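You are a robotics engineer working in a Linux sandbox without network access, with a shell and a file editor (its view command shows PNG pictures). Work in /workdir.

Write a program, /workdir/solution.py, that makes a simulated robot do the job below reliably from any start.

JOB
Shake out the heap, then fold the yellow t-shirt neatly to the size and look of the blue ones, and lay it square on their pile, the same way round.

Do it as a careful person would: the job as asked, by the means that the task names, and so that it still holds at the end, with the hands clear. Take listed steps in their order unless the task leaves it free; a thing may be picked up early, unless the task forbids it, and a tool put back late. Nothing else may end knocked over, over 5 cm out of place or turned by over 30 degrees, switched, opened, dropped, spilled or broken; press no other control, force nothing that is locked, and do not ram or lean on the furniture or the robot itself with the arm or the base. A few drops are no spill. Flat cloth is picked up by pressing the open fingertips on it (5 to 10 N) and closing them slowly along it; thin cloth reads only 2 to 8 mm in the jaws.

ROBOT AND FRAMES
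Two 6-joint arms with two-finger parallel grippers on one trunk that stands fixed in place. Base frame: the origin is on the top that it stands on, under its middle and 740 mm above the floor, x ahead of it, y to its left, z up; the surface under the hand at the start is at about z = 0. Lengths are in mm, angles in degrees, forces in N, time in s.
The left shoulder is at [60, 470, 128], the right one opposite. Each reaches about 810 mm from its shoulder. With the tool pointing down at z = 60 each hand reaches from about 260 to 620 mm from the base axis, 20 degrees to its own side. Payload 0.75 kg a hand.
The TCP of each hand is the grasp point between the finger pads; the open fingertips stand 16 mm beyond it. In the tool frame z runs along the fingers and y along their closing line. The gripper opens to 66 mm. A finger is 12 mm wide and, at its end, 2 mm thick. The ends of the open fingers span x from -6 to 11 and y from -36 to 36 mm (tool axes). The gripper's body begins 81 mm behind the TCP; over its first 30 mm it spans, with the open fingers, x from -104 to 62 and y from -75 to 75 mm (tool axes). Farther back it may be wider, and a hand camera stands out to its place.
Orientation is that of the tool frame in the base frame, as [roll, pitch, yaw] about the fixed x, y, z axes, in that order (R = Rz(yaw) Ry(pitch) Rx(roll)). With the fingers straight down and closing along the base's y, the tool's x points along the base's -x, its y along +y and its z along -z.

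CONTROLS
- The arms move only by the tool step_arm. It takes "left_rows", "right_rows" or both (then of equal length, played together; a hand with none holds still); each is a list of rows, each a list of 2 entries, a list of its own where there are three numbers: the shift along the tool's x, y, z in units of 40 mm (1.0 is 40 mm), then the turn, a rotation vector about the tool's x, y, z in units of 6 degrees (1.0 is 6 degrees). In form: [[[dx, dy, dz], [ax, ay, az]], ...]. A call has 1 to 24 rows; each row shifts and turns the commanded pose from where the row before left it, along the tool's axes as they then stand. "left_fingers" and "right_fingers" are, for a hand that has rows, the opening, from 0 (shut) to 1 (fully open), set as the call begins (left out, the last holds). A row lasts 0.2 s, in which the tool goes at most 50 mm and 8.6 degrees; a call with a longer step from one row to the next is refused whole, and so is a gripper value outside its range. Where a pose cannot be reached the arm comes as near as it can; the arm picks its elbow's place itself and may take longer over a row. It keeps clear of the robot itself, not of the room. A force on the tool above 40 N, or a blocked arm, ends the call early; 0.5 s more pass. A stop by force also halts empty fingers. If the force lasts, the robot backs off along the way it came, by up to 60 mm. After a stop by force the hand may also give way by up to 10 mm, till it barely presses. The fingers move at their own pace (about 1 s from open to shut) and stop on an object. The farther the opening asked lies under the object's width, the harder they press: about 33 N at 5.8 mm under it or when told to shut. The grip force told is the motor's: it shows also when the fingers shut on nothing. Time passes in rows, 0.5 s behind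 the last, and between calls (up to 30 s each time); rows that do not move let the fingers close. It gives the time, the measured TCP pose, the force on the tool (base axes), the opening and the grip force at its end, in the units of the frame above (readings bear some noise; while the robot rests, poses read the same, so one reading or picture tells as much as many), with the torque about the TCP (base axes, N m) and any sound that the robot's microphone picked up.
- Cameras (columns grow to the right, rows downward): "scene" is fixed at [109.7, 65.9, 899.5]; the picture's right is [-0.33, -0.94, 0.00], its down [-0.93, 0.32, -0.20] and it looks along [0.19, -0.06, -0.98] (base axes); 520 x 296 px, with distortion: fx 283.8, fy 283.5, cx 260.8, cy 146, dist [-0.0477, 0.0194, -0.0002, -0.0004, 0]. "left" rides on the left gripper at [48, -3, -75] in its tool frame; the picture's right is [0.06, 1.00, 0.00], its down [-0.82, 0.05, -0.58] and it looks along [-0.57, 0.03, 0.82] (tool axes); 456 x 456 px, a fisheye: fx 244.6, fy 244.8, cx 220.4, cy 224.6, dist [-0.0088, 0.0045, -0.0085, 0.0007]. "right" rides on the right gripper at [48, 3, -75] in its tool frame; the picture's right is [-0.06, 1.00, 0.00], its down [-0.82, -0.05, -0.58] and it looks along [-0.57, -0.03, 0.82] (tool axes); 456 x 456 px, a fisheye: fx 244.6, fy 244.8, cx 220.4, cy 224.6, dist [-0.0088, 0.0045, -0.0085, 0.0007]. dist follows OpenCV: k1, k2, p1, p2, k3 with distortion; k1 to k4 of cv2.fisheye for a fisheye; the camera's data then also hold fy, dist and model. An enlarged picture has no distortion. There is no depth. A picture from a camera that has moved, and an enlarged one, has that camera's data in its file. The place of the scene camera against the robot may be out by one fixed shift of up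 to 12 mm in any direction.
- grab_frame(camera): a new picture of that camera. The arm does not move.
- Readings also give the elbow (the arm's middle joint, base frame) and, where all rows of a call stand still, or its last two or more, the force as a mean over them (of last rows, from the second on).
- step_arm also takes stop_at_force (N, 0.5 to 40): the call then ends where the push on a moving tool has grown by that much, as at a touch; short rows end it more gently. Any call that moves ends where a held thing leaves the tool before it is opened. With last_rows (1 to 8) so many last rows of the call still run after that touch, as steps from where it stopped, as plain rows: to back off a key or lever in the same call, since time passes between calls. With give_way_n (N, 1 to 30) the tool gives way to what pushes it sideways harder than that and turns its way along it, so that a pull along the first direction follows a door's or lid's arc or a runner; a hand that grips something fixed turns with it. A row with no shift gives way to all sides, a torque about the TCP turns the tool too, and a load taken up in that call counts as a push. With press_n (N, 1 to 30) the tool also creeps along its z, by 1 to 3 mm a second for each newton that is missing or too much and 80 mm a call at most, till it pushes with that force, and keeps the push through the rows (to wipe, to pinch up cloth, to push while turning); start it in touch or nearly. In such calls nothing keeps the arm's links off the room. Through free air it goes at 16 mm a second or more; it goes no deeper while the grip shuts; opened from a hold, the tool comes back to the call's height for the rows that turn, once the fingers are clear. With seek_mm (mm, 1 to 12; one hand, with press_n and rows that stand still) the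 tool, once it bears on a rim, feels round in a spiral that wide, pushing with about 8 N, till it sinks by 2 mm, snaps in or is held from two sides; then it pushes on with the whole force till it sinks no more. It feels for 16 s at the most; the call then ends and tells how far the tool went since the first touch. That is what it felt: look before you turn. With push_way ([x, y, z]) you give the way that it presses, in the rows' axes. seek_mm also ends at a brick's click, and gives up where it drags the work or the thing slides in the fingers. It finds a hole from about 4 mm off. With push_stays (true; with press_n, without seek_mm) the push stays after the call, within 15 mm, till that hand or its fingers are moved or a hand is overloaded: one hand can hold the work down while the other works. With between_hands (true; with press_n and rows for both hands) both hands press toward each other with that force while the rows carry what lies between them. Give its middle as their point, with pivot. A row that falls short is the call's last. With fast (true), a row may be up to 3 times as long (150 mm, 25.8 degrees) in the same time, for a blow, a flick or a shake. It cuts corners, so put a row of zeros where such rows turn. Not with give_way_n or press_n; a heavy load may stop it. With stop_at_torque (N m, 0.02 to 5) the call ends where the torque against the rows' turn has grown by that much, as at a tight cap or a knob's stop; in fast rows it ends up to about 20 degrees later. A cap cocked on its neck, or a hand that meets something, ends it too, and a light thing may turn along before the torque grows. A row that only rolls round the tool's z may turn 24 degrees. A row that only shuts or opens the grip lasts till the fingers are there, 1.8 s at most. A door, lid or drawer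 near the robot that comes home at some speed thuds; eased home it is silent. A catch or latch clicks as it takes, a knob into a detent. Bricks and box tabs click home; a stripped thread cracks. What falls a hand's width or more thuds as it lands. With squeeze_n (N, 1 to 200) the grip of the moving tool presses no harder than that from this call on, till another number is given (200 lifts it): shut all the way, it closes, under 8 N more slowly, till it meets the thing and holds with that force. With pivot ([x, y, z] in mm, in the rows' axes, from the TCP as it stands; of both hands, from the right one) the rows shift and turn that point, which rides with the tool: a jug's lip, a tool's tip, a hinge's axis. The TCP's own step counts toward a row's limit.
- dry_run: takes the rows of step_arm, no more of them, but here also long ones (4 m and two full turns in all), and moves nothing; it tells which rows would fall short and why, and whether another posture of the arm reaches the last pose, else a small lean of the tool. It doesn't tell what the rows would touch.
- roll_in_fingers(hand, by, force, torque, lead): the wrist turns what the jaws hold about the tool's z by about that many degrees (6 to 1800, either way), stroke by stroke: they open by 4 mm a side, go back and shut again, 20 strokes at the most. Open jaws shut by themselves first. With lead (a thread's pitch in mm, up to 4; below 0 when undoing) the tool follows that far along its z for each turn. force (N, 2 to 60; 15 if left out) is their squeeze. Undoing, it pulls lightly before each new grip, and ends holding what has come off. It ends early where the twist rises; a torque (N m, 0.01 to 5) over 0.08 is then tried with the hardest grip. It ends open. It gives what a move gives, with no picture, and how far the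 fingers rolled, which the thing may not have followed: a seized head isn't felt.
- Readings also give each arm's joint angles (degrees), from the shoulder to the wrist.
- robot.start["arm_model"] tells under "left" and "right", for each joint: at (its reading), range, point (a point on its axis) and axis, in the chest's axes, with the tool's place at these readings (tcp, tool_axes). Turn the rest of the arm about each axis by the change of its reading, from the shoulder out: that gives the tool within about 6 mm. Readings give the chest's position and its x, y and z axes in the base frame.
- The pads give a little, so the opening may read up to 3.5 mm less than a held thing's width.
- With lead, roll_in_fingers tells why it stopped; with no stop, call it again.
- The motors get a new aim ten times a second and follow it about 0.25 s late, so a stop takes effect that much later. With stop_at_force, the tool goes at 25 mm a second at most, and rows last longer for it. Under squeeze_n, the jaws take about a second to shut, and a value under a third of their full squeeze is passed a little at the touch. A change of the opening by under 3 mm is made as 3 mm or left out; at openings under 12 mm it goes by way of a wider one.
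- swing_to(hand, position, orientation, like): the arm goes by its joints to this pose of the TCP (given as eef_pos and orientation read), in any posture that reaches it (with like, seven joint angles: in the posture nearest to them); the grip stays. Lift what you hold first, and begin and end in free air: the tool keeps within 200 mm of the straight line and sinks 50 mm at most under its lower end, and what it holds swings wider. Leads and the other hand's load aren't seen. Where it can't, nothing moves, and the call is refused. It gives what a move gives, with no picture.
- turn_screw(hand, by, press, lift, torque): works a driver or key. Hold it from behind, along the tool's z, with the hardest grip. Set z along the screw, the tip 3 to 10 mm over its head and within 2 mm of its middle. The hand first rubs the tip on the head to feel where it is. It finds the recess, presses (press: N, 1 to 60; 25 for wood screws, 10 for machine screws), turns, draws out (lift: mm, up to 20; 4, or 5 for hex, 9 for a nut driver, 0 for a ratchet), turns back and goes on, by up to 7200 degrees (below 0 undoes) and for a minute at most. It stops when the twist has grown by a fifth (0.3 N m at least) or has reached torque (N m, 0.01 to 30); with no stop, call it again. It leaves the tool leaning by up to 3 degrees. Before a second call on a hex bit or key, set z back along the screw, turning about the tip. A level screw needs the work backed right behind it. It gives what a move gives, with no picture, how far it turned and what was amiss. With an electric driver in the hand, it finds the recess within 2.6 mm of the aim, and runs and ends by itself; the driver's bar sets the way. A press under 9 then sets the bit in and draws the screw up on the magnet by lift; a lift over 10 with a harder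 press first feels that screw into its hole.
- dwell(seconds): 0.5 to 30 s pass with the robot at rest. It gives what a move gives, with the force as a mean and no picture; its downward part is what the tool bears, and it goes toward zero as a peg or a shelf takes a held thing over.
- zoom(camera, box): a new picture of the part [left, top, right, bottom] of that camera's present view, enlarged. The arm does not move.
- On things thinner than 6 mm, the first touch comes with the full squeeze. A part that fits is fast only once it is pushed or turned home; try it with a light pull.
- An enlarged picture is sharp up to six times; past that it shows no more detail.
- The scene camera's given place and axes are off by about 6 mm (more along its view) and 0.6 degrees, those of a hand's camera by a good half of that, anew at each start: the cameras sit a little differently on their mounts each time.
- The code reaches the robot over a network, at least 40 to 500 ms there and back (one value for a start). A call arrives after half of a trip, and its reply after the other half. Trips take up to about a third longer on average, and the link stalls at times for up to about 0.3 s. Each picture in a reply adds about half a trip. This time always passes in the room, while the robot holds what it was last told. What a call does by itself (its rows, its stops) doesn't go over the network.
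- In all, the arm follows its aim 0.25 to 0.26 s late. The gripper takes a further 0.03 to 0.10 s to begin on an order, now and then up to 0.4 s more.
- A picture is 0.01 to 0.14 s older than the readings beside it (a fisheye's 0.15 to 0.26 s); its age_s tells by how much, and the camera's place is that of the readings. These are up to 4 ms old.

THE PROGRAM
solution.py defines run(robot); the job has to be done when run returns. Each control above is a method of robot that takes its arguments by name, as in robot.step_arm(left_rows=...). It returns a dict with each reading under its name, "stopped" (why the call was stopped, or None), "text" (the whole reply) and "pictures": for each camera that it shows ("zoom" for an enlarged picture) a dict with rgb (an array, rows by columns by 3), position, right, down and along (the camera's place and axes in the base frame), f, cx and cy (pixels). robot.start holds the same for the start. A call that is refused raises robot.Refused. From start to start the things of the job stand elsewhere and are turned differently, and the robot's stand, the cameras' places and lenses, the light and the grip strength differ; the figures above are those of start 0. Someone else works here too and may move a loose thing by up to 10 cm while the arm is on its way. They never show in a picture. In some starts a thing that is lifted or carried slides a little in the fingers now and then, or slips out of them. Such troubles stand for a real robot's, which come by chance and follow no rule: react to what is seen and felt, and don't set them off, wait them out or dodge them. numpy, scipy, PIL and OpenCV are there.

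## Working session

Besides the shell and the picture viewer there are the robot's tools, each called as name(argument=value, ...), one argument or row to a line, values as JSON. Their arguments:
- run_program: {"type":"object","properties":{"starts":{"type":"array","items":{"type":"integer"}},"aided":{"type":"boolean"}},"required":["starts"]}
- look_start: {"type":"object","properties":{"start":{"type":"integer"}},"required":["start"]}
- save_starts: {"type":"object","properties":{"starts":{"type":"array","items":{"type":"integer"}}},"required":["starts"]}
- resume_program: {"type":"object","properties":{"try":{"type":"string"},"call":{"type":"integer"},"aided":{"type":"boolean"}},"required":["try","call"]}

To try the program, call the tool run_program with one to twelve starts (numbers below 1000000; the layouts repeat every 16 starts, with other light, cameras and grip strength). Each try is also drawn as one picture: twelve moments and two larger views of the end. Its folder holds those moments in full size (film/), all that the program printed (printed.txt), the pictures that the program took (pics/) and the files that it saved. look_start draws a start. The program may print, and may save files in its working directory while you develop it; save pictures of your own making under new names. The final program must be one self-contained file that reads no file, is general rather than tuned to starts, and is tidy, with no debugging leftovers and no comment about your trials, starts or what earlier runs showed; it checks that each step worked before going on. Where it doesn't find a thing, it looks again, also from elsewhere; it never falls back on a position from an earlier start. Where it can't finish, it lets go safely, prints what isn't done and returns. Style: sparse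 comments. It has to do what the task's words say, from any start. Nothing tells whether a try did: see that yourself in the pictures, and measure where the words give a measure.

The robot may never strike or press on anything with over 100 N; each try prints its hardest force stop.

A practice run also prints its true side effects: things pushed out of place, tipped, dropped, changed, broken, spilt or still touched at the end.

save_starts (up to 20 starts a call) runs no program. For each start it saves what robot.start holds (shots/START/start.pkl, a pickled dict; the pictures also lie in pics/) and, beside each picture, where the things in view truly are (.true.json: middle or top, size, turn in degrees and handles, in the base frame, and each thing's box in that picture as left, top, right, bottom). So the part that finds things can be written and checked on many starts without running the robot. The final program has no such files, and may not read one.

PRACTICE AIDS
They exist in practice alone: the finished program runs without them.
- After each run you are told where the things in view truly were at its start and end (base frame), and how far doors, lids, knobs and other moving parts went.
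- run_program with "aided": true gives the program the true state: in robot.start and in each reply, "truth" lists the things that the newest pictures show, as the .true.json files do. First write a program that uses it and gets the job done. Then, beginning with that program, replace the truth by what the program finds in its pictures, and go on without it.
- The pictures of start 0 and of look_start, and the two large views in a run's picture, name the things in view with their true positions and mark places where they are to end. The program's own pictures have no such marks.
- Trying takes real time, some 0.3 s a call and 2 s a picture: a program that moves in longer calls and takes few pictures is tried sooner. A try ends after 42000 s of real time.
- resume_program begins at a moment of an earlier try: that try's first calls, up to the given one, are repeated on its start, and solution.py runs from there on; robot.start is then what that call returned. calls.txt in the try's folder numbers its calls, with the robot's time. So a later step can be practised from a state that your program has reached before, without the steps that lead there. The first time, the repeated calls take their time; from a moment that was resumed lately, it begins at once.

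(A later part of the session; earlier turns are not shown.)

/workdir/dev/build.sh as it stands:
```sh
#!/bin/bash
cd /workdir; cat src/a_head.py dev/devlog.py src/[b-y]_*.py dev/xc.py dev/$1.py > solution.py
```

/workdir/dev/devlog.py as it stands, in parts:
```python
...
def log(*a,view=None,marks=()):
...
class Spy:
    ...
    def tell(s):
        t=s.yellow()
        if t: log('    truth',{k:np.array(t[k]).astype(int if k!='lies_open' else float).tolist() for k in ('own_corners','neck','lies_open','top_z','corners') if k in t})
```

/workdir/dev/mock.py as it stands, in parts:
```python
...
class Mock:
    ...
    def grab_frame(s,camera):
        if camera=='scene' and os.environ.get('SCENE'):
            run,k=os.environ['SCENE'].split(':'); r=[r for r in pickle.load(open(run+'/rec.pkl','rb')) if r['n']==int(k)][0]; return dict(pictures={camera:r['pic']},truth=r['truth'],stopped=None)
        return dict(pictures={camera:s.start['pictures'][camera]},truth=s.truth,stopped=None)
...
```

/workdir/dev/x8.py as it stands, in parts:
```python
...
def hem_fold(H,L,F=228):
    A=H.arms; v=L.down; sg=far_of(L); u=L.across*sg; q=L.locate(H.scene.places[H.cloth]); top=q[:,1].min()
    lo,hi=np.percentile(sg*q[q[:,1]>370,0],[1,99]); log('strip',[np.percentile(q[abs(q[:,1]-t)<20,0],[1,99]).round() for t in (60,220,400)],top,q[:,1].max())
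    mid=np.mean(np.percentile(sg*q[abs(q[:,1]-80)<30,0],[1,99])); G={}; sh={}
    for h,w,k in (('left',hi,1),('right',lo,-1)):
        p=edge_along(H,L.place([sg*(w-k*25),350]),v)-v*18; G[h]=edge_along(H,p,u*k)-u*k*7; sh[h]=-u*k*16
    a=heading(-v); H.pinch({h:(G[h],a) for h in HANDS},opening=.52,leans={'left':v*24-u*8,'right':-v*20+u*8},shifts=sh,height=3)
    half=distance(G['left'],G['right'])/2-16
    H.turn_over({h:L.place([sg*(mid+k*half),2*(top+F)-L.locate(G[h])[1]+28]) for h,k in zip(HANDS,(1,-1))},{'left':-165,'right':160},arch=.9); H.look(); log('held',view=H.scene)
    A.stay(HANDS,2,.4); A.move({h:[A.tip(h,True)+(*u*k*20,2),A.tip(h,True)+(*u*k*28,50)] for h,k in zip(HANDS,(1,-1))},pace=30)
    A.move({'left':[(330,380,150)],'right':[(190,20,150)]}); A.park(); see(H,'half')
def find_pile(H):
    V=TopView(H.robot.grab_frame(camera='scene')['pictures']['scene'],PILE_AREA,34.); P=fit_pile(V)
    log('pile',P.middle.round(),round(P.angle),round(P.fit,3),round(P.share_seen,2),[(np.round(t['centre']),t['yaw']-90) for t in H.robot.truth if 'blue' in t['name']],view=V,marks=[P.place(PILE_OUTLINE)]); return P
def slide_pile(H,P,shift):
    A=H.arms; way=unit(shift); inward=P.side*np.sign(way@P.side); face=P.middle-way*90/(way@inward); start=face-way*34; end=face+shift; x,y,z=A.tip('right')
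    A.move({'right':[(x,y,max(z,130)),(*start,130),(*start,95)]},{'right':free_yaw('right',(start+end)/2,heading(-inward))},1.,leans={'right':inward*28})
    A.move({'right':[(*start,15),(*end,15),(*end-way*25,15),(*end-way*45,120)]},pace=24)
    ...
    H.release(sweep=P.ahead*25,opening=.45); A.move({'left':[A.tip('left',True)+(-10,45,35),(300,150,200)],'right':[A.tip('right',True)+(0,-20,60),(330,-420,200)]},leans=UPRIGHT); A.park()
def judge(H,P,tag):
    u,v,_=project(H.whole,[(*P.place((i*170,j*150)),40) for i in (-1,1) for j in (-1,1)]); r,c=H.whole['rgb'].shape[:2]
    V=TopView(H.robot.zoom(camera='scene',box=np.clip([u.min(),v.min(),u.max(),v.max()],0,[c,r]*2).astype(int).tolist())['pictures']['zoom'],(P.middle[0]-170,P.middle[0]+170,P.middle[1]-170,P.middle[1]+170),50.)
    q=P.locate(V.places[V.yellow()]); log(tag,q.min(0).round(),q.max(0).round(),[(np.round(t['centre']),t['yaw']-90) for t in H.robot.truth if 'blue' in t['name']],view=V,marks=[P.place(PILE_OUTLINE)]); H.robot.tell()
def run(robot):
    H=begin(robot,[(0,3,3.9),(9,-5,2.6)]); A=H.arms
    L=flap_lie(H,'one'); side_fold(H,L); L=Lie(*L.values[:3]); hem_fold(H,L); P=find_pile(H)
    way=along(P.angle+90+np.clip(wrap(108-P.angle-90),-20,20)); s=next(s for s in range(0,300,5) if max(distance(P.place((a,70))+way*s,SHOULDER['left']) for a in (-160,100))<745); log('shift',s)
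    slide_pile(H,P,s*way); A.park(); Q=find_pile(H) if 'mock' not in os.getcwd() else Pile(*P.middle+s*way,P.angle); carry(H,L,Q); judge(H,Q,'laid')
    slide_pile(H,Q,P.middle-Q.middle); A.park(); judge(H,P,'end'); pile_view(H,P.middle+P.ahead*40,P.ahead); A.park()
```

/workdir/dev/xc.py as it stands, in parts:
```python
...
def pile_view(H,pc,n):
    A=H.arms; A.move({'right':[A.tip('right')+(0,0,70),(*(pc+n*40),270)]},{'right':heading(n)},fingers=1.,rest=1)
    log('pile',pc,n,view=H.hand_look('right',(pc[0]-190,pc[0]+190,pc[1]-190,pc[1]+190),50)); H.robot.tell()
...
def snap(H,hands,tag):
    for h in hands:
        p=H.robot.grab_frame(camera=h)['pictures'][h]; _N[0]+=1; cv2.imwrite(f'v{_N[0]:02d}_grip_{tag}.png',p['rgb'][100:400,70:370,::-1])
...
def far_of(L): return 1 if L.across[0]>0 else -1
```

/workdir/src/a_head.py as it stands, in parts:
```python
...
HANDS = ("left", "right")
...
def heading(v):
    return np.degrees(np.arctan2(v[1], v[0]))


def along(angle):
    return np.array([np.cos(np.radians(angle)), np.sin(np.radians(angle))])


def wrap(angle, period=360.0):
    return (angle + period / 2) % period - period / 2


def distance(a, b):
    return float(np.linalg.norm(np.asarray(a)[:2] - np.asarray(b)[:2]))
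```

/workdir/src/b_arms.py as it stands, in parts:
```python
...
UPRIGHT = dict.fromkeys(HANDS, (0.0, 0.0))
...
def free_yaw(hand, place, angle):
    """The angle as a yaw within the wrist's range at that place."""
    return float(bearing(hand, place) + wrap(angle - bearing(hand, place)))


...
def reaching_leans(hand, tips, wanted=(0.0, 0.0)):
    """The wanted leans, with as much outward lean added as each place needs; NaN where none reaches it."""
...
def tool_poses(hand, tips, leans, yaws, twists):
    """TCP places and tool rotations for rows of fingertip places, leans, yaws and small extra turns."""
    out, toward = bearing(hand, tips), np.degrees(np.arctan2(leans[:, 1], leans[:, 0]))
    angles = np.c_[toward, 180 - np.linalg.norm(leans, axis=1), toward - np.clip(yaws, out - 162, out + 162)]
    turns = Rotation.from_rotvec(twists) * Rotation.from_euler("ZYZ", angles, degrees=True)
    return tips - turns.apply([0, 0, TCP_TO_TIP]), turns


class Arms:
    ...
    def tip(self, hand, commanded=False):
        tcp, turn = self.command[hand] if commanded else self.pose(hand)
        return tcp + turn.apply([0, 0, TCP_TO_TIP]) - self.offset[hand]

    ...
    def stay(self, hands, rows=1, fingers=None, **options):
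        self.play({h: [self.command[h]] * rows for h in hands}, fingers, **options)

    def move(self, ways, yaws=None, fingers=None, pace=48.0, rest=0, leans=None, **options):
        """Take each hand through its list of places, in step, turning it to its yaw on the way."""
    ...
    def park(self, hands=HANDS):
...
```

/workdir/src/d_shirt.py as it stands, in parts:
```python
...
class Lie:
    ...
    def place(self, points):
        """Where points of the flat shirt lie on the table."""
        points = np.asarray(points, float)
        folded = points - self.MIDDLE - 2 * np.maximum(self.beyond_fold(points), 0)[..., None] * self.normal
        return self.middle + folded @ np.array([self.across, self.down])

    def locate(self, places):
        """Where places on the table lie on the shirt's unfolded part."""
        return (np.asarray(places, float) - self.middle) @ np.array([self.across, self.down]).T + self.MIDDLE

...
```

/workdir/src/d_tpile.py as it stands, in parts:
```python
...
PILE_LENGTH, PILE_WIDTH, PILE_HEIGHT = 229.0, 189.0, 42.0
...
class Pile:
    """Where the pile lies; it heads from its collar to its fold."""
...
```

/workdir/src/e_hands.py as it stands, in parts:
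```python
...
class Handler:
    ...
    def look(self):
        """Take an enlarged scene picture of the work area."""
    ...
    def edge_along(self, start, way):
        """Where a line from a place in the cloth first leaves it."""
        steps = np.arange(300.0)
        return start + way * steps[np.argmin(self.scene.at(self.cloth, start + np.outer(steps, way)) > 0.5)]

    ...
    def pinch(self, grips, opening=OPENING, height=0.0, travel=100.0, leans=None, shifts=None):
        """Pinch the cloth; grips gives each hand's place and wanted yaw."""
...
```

View /workdir/tmp/m.png

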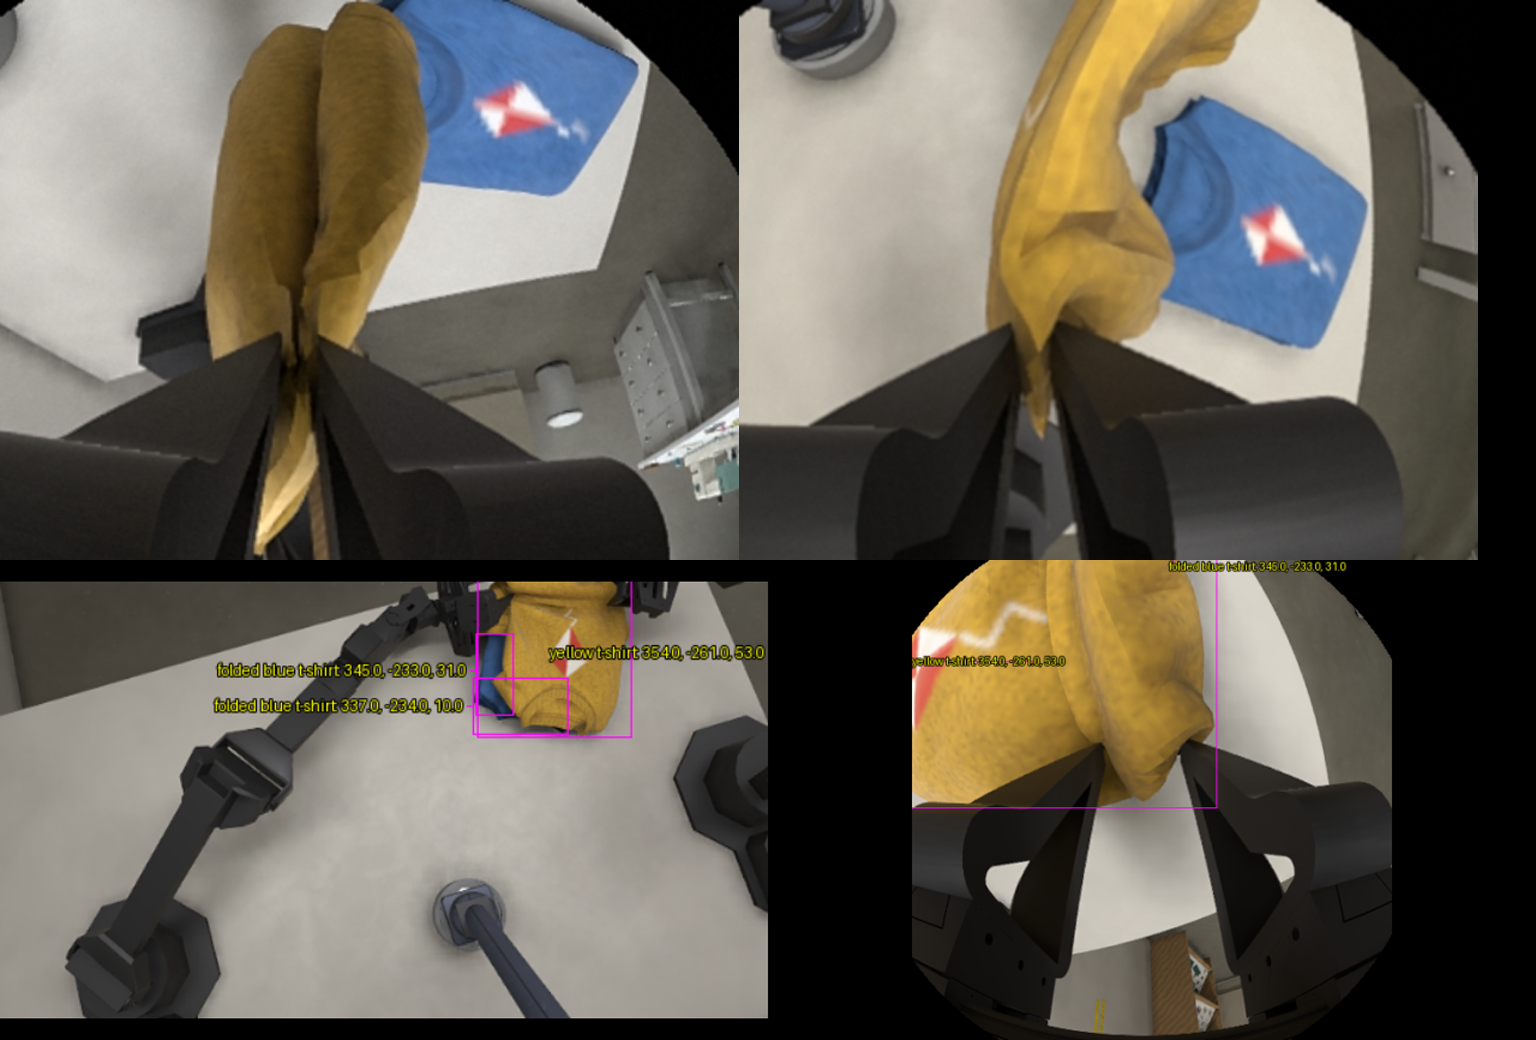

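```bash
cd /workdir; python3 - <<'E'
s=open('dev/x8.py').read()
s=s.replace("-v*18; G[h]=edge_along(H,p,u*k)-u*k*7; sh[h]=-u*k*16","-v*20; G[h]=edge_along(H,p,u*k)-u*k*11; sh[h]=-u*k*18").replace("opening=.52,leans={'left':v*24-u*8,'right':-v*20+u*8}","opening=.6,leans={'left':v*24-u*5,'right':-v*20+u*6}")
s=s.replace("/2-16\n","/2-18\n").replace("F=228","F=234").replace("[1]+28])","[1]-8])").replace("; H.look(); log('held',view=H.scene)","")
a=s.index('def slide_pile'); b=s.index('def judge')
s=s[:a]+'''def slide_pile(H,P,goal,angle):
    A=H.arms; chord=goal-P.middle; sg=np.sign(chord@P.side); turn=wrap(angle-P.angle)
    skew=np.clip(wrap(heading(chord)-P.angle-turn/2-90*sg),-14,14); length=chord@along(P.angle+turn/2+90*sg+skew)
    touch=np.array([sg*(np.radians(turn)/length*80**2+90*np.tan(np.radians(skew))),-sg*74])
    piles=[P]
    for k in range(6): Q=piles[-1]; piles.append(Pile(*Q.middle+length/6*along(Q.angle+turn/12+90*sg+skew),Q.angle+turn/6))
    start=P.place(touch)-sg*P.side*48; end=Q=piles[-1]; end=Q.place(touch); x,y,z=A.tip('right'); yaw=free_yaw('right',(start+end)/2,P.angle+turn/2-90*sg)-turn/2
    log('slide',round(skew),round(length),touch.round(),Q.middle.round())
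    A.move({'right':[(x,y,max(z,130)),(*start,130),(*start,95)]},{'right':yaw},1.,leans={'right':sg*P.side*28})
    A.move({'right':[(*start,15),(*P.place(touch)-sg*P.side*18,15)]},pace=30)
    A.move({'right':[(*q.place(touch),15) for q in piles[1:]]},{'right':yaw+turn},leans={'right':sg*Q.side*28},pace=24)
    A.move({'right':[(*end-sg*Q.side*30,15),(*end-sg*Q.side*50,130)]}); return Q
def carry(H,L,P):
    A=H.arms; v=L.down; sg=far_of(L); u=L.across*sg; H.look(); q=L.locate(H.scene.places[H.cloth]); top,end=q[:,1].min(),q[:,1].max(); Lp=end-top; log('pack',np.percentile(q[:,0],[1,99]),top,end)
    T=np.clip(2*Lp-437+24,46,75); K=dict(zip(HANDS,(-1,1)))
    G={h:edge_along(H,L.place([0,top+T]),u*k)-u*k*13 for h,k in K.items()}
    a=heading(-v); H.pinch({h:(G[h],a) for h in HANDS},opening=.75,height=10,leans={'left':u*8,'right':-u*8-v*40},shifts={h:-u*k*22 for h,k in K.items()}); snap(H,HANDS,'open')
    c=(G['left']+G['right'])/2; w=distance(G['left'],G['right'])/2-22; hang=Lp-T
    def both(stations): return {h:[(*(p+along(t+90)*k*w),z) for p,t,z in stations] for h,k in zip(HANDS,(1,-1))}
    def leans(t,inward,ahead=0): return {h:along(t-90*k)*inward+along(t)*ahead for h,k in zip(HANDS,(1,-1))}
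    t0=a; t1=t0+wrap(P.angle-t0); high=PILE_HEIGHT+hang; S=P.place((Lp/2+22,0)); y0=dict(A.yaw)
    def yaws(t,tw): return {h:y0[h]+t-t0+K[h]*tw for h in HANDS}
    A.move(both([(c+v*hang*k,t0,z) for k,z in ((.1,70),(.4,hang*.8),(.75,hang*1.05),(1,high+22))]),yaws(t0,90),leans=leans(t0,30),pace=36); snap(H,HANDS,'up')
    c=c+v*hang; need=reaching_leans('left',np.r_[S+P.side*w,high+20]+A.offset['left'],leans(t1,30)['left'])[0]; log('need',need,need@-P.side,need@P.ahead)
    A.move(both([(c+(S-c)*k,t0+(t1-t0)*k,high+22) for k in np.linspace(0,1,6)[1:]]),yaws(t1,90),leans=leans(t1,need@-P.side,need@P.ahead),pace=36,rest=2)
    snap(H,HANDS,'hang'); H.robot.tell()
    last=-Lp/2+T
    A.move(both([(P.place((last+hang*k,0)),t1,z) for k,z in ((.96,high-8),(.63,high-45),(.32,132),(.1,92),(0,62))]),yaws(t1,175),leans=leans(t1,12),pace=26); H.robot.grab_frame(camera='scene'); H.robot.tell()
    A.stay(HANDS,2,.5); A.move({h:[A.tip(h,True)+(*P.side*k*22,3),A.tip(h,True)+(*P.side*k*32,70)] for h,k in zip(HANDS,(1,-1))},pace=30)
    A.move({'left':[(300,200,190)],'right':[(330,-380,190)]},leans=UPRIGHT); A.park()
'''+s[b:]
a=s.index('    way=along(P.angle+90+np.clip')
s=s[:a]+'''    Q=slide_pile(H,P,np.array([300.,-135]),np.clip(P.angle,8,20)); A.park(); Q=find_pile(H) if 'mock' not in os.getcwd() else Q; carry(H,L,Q); judge(H,Q,'laid')
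    slide_pile(H,Q,P.middle,P.angle); A.park(); judge(H,P,'end'); pile_view(H,P.middle+P.ahead*40,P.ahead); A.park()
'''
open('dev/x9.py','w').write(s)
E
dev/build.sh x9; SCENE=/workdir/runs/021_start12:1 python3 dev/mock.py 12 22:12:1 22:12:4 22:12:4 22:12:8 2>&1 | tail -30;  cut -c1-170 tmp/mock_start12/log.txt | grep -v truth | tail -36
```

```text
MOCK unreachable 25 left 1 [147. 199.  47.] {'D': 301, 'az': -78, 'q2': -4, 'q4': 132, 'q5': 10, 'q6': 50, 'q7': -173}
MOCK unreachable 25 left 2 [147. 199.  29.] {'D': 294, 'az': -78, 'q2': -1, 'q4': 133, 'q5': 11, 'q6': 46, 'q7': -174}
MOCK unreachable 26 left 0 [147. 199.  29.] {'D': 294, 'az': -78, 'q2': -1, 'q4': 133, 'q5': 11, 'q6': 46, 'q7': -174}
MOCK unreachable 26 left 1 [147. 199.  29.] {'D': 294, 'az': -78, 'q2': -1, 'q4': 133, 'q5': 11, 'q6': 46, 'q7': -174}
MOCK unreachable 26 left 2 [147. 199.  29.] {'D': 294, 'az': -78, 'q2': -1, 'q4': 133, 'q5': 11, 'q6': 46, 'q7': -174}
MOCK unreachable 26 left 3 [147. 199.  29.] {'D': 294, 'az': -78, 'q2': -1, 'q4': 133, 'q5': 11, 'q6': 46, 'q7': -174}
mock done 41 calls 96 s; cpu 1.0
  [24 t=39.3 +0] 24r  L[275 495 186] F[0 0 0] w26.400000000000002 g0.1 R[ 273 -467  223] F[0 0 0] w26.400000000000002 g0.0 
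  [25 t=40.4 +0] 2r  L[270 503 188] F[0 0 0] w26.400000000000002 g0.1 R[ 279 -505  227] F[0 0 0] w26.400000000000002 g0.0 
<v07> half area 787
<v08> pile [ 314. -380.] -18 0.964 0.96 [(array([ 323., -369.,   31.]), -18.0), (array([ 313., -370.,   10.]), -21.0)]
slide 8 245 [ 25. -74.] [ 300. -137.]
  [28 t=44.7 +0] 18r  R[ 307 -516  110] F[0 0 0] w66.0 g0.0 
  [29 t=46.2 +0] 4r  R[ 316 -487   30] F[0 0 0] w66.0 g0.0 
  [30 t=49.3 +0] 12r  R[ 345 -219   30] F[0 0 0] w66.0 g0.0 
  [31 t=50.8 +0] 4r  R[ 352 -269  145] F[0 0 0] w66.0 g0.0 
  [32 t=54.5 +0] 15r  R[ 279 -505  227] F[0 0 0] w66.0 g0.0 
pack [-100.33047383   95.88247661] 0.0071342363082465 246.11312848189144
  [34 t=58.8 +0] 18r  L[148 219  62] F[0 0 0] w49.5 g0.1 R[332 195  55] F[0 0 0] w49.5 g0.0 
<v09> sight left [149. 196.] [0. 0.] 1.0 [0. 3. 2.]
<v10> sight right [322. 192.] [0. 0.] 1.0 [ 9.  -5.   1.3]
  [37 t=60.1 +0] 3r  L[147 199  29] F[0 0 0] w49.5 g0.1 R[333 176  24] F[0 0 0] w49.5 g0.0 
  [38 t=61.6 +0] 4r P L[147 199  16] F[ 0  0 11] w49.5 g0.1 R[333 176  16] F[ 0  0 11] w49.5 g0.0 
  [39 t=63.1 +0] 4r  L[169 199  14] F[0 0 0] w3.5 g0.1 R[311 177  14] F[0 0 0] w3.5 g0.0 
  [42 t=66.2 +0] 12r  L[160  28 251] F[0 0 0] w3.5 g0.1 R[311  10 250] F[0 0 0] w3.5 g0.0 
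need [ 10.02215089 -37.82056841] 38.847315054653095 4.661010225660177
  [45 t=69.5 +0] 13r  L[432 -40 249] F[0 0 0] w3.5 g0.1 R[ 462 -196  249] F[0 0 0] w3.5 g0.0 
  [48 t=72.4 +0] 11r  L[243 -74  80] F[0 0 0] w3.5 g0.1 R[ 271 -216   79] F[0 0 0] w3.5 g0.0 
  [50 t=73.5 +0] 2r  L[243 -74  80] F[0 0 0] w33.0 g0.1 R[ 271 -216   79] F[0 0 0] w33.0 g0.0 
  [51 t=74.8 +0] 3r  L[239 -42 150] F[0 0 0] w33.0 g0.1 R[ 275 -248  149] F[0 0 0] w33.0 g0.0 
  [52 t=76.7 +0] 6r  L[300 203 208] F[0 0 0] w33.0 g0.1 R[ 339 -385  207] F[0 0 0] w33.0 g0.0 
  [53 t=81.2 +0] 19r  L[270 503 188] F[0 0 0] w33.0 g0.1 R[ 279 -505  227] F[0 0 0] w33.0 g0.0 
<v17> laid [-111.  173.] [-28. 185.] [(array([ 323., -369.,   31.]), -18.0), (array([ 313., -370.,   10.]), -21.0)]
slide 8 243 [-1. 74.] [ 314. -378.]
  [55 t=84.3 +0] 12r  R[289 -16 111] F[0 0 0] w66.0 g0.0 
  [56 t=85.8 +0] 4r  R[294 -44  30] F[0 0 0] w66.0 g0.0 
  [57 t=88.9 +0] 12r  R[ 347 -305   30] F[0 0 0] w66.0 g0.0 
  [58 t=90.4 +0] 4r  R[ 363 -257  145] F[0 0 0] w66.0 g0.0 
  [59 t=92.5 +0] 7r  R[ 279 -505  227] F[0 0 0] w66.0 g0.0 
<v18> end [  4. -13.] [34.  8.] [(array([ 323., -369.,   31.]), -18.0), (array([ 313., -370.,   10.]), -21.0)]
  [61 t=94.6 +0] 7r  R[ 399 -410  287] F[0 0 0] w66.0 g0.0 
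<v19> pile [ 352.1798864  -392.15845562] [ 0.95006356 -0.31205646]
  [63 t=96.5 +0] 6r  R[ 279 -505  227] F[0 0 0] w66.0 g0.0 
```

```bash
cd /workdir; sed -i 's/out - 162, out + 162/out - 157, out + 157/' src/b_arms.py; dev/build.sh x9; SCENE=/workdir/runs/021_start12:1 python3 dev/mock.py 12 22:12:1 22:12:4 22:12:4 22:12:8 2>&1 | tail -30
```

```text
mock done 41 calls 96 s; cpu 1.0
```

resume_program(
  try="runs/018_start12",
  call=110,
  aided=true,
)

```text
start 12: the program ran to its end; ended at 357 s after 65 calls; force stops 0; side effects: none; picture: runs/023_start12/film.png
truly, at the start (base frame, mm): yellow t-shirt middle [224.0, 17.0, 32.0], its own corners (two of the hem, then the upper outer ends) [[220.0, 96.0, 1.0], [228.0, 24.0, 1.0], [126.0, -32.0, 1.0], [301.0, 72.0, 1.0]], the middle of its top edge [202.0, -67.0, 5.0], 21% lying open; folded blue t-shirt middle [323.0, -369.0, 31.0], turned 72.0 degrees; folded blue t-shirt middle [313.0, -370.0, 10.0], turned 69.0 degrees
truly, at the end (base frame, mm): yellow t-shirt middle [312.0, -393.0, 60.0], its own corners (two of the hem, then the upper outer ends) [[226.0, -418.0, 61.0], [221.0, -306.0, 55.0], [303.0, -416.0, 74.0], [374.0, -466.0, 64.0]], the middle of its top edge [304.0, -315.0, 90.0], 27% lying open; folded blue t-shirt middle [288.0, -392.0, 31.0], turned 73.0 degrees; folded blue t-shirt middle [280.0, -389.0, 10.0], turned 71.0 degrees
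```

```bash
cd /workdir; cut -c1-200 runs/023_start12/log.txt | grep -v sight | tail -n +11; python3 dev/vs.py 23 all '^(?!.*(sight|one))' 330
```

```text
  [12 t=244.5 +22] 3r  L[186 200  67] F[ 1 -3 -1] w22.8 g0.1 R[ 243 -167   59] F[ 0  0 -4] w23.0 g0.1 
  [13 t=248.3 +2] 14r  L[268 502 185] F[-3 -1 -3] w22.8 g0.1 R[ 275 -508  217] F[-3  2 -3] w23.0 g0.0 
<v04> side area 779
    truth {'own_corners': [[264, -170, 11], [197, -164, 14], [287, 169, 10], [196, 168, 19]], 'neck': [252, 256, 2], 'lies_open': 0.51, 'top_z': 27, 'corners': [[339, 239, 4], [155, 248, 5], [136, -16
strip [array([-95.,  89.]), array([-90.,  87.]), array([-91.,  90.])] 7.793500947658401 444.71248441352986
  [15 t=253.2 +3] 17r  L[ 308 -127   48] F[0 2 2] w39.8 g0.0 R[ 154 -148   48] F[0 0 4] w40.0 g0.1 
  [18 t=255.8 +14] 2r  L[ 316 -144   24] F[-1  1  4] w39.9 g0.1 R[ 153 -163   21] F[-1  1  4] w40.0 g0.0 
  [19 t=257.5 +29] 4r P L[ 317 -146   24] F[-5 10  7] w39.9 g0.1 R[ 154 -162   17] F[-2 -5 12] w40.1 g0.3 
  [20 t=259.2 +33] 4r  L[ 304 -149   24] F[ 3 -3  7] w3.0 g33.3 R[ 171 -158   18] F[-4 -4 12] w3.6 g33.0 
  [21 t=264.3 +105] 21r  L[305 226  33] F[ 0 -1  3] w2.5 g33.1 R[191 198  24] F[-1 -6  4] w3.6 g32.7 
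  [22 t=270.4 +124] 2r  L[305 226  32] F[ 1 -1  2] w26.5 g0.1 R[189 199  22] F[ 0 -4  2] w26.6 g0.2 
  [23 t=271.8 +34] 3r  L[330 228  71] F[ 0  0 -3] w26.5 g0.1 R[165 195  47] F[ 0  2 -4] w26.6 g0.0 
  [24 t=273.9 +15] 6r  L[336 390 158] F[ 0  0 -3] w26.5 g0.0 R[206  12 146] F[1 8 0] w26.6 g0.0 
  [25 t=279.5 +4] 24r  L[281 495 181] F[ 4 -1  1] w26.5 g0.0 R[ 276 -465  216] F[-3  0 -3] w26.6 g0.1 
  [26 t=280.8 +1] 2r  L[277 503 182] F[5 1 2] w26.5 g0.1 R[ 283 -504  223] F[-4  0 -3] w26.6 g0.1 
<v07> half area 416
    truth {'own_corners': [[286, 234, 15], [171, 233, 8], [279, 165, 9], [188, 159, 19]], 'neck': [241, 250, 2], 'lies_open': 0.28, 'top_z': 49, 'corners': [[332, 53, 15], [328, 241, 3], [143, 237, 4]
<v08> pile [ 314. -380.] -18 0.964 0.96 [(array([ 323., -369.,   31.]), -18.0), (array([ 313., -370.,   10.]), -21.0)]
slide 8 245 [ 25. -74.] [ 300. -137.]
  [29 t=286.6 +3] 18r  R[ 311 -516  108] F[1 0 2] w65.6 g0.0 
  [30 t=288.2 +1] 4r  R[ 323 -487   28] F[ 2 -2  2] w65.6 g0.0 
  [31 t=291.8 +6] 12r  R[ 349 -229   27] F[-4 -4  3] w65.6 g0.1 
  [32 t=293.5 +2] 4r  R[ 354 -272  129] F[ 0  0 -2] w65.6 g0.0 
  [33 t=297.4 +2] 15r  R[ 281 -504  219] F[ 0  1 -3] w65.6 g0.0 
<v09> pile [ 308. -132.] 2 0.964 1.0 [(array([ 315., -126.,   31.]), 3.0), (array([ 304., -127.,   10.]), 0.0)]
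pack [-96.22681882 101.50830255] 10.047257830572988 236.45431341806716
  [36 t=303.3 +17] 19r  L[149 241  60] F[ 1 -1  2] w49.5 g0.1 R[336 208  43] F[-4 -6  2] w49.6 g0.1 
  [39 t=306.0 +35] 3r  L[145 217  27] F[1 0 2] w49.6 g0.0 R[327 196  22] F[-7 -9  5] w49.7 g0.8 
  [40 t=307.7 +40] 4r P L[146 216  22] F[-1  5 17] w49.7 g0.7 R[329 199  21] F[ -7 -11   7] w49.8 g0.9 
  [41 t=309.4 +67] 4r  L[167 211  22] F[-5  3 20] w6.8 g32.9 R[311 203  22] F[4 9 9] w4.0 g33.5 
  [44 t=313.8 +76] 12r  L[162  40 251] F[ 2  7 -3] w6.0 g33.2 R[309  24 236] F[-1  1 -4] w3.5 g33.2 
need [ 10.61135934 -42.95999047] 43.36936213356527 8.789775659343723
  [47 t=318.7 +112] 14r  L[438 -50 245] F[-8  8 -4] w5.9 g32.0 R[ 461 -204  246] F[8 4 2] w3.3 g33.0 
    truth {'own_corners': [[468, -190, 203], [438, -75, 242], [475, -122, 124], [469, -166, 97]], 'neck': [512, -74, 183], 'lies_open': 0.15, 'top_z': 255, 'corners': [[563, -79, 85], [427, -24, 204],
  [50 t=322.9 +95] 11r  L[242 -65  78] F[0 0 3] w5.9 g33.2 R[ 258 -209   81] F[1 3 3] w3.3 g33.6 
    truth {'own_corners': [[282, -186, 53], [226, -72, 59], [330, -145, 75], [415, -168, 70]], 'neck': [301, -66, 95], 'lies_open': 0.25, 'top_z': 111, 'corners': [[438, -155, 69], [435, -69, 64], [22
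  [52 t=329.6 +138] 2r  L[240 -64  76] F[-1  2  2] w32.9 g0.0 R[ 259 -211   80] F[1 0 2] w33.3 g0.1 
  [53 t=331.0 +35] 3r  L[234 -31 129] F[ 0 -1 -3] w32.9 g0.0 R[ 255 -243  139] F[-1  1 -3] w33.3 g0.0 
  [54 t=333.3 +14] 6r  L[305 203 200] F[ 4 -5  2] w32.9 g0.0 R[ 341 -387  204] F[-4 -1 -3] w33.3 g0.0 
  [55 t=337.9 +4] 18r  L[270 501 184] F[1 0 1] w32.9 g0.2 R[ 286 -506  227] F[ 4 -1  2] w33.3 g0.2 
<v18> laid [ -96. -107.] [140.  99.] [(array([ 315., -126.,   31.]), 3.0), (array([ 304., -127.,   10.]), 0.0)]
    truth {'own_corners': [[265, -172, 61], [223, -67, 54], [337, -144, 74], [418, -168, 67]], 'neck': [303, -53, 93], 'lies_open': 0.27, 'top_z': 106, 'corners': [[410, -190, 93], [444, -75, 51], [22
slide 9 248 [-5. 74.] [ 314. -378.]
  [57 t=342.0 +3] 13r  R[306 -16 109] F[ -4 -11  -2] w66.0 g0.0 
  [58 t=343.7 +8] 4r  R[312 -38  27] F[1 2 3] w66.0 g0.0 
  [59 t=347.1 +66] 12r  R[ 348 -305   24] F[ 5  6 -2] w66.0 g0.0 
  [60 t=348.9 +20] 4r  R[ 364 -263  132] F[ 1  0 -4] w66.0 g0.1 
  [61 t=351.1 +2] 7r  R[ 284 -509  224] F[ 1  0 -2] w66.0 g0.1 
<v19> end [-122. -145.] [97. 67.] [(array([ 288., -392.,   31.]), -17.0), (array([ 280., -389.,   10.]), -19.0)]
    truth {'own_corners': [[226, -418, 61], [221, -306, 55], [303, -416, 74], [374, -466, 64]], 'neck': [304, -315, 90], 'lies_open': 0.27, 'top_z': 102, 'corners': [[428, -387, 50], [234, -277, 58], 
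  [63 t=354.0 +2] 7r  R[ 404 -412  286] F[-5 -2 -5] w66.0 g0.0 
<v20> pile [ 351.99201011 -392.08994897] [ 0.94982363 -0.31278597]
    truth {'own_corners': [[226, -418, 61], [221, -306, 55], [303, -416, 74], [374, -466, 64]], 'neck': [304, -315, 90], 'lies_open': 0.27, 'top_z': 102, 'corners': [[428, -387, 50], [234, -277, 58], 
  [65 t=356.6 +3] 6r  R[ 287 -504  228] F[4 0 3] w66.0 g0.0 
(996, 1980, 3)
```

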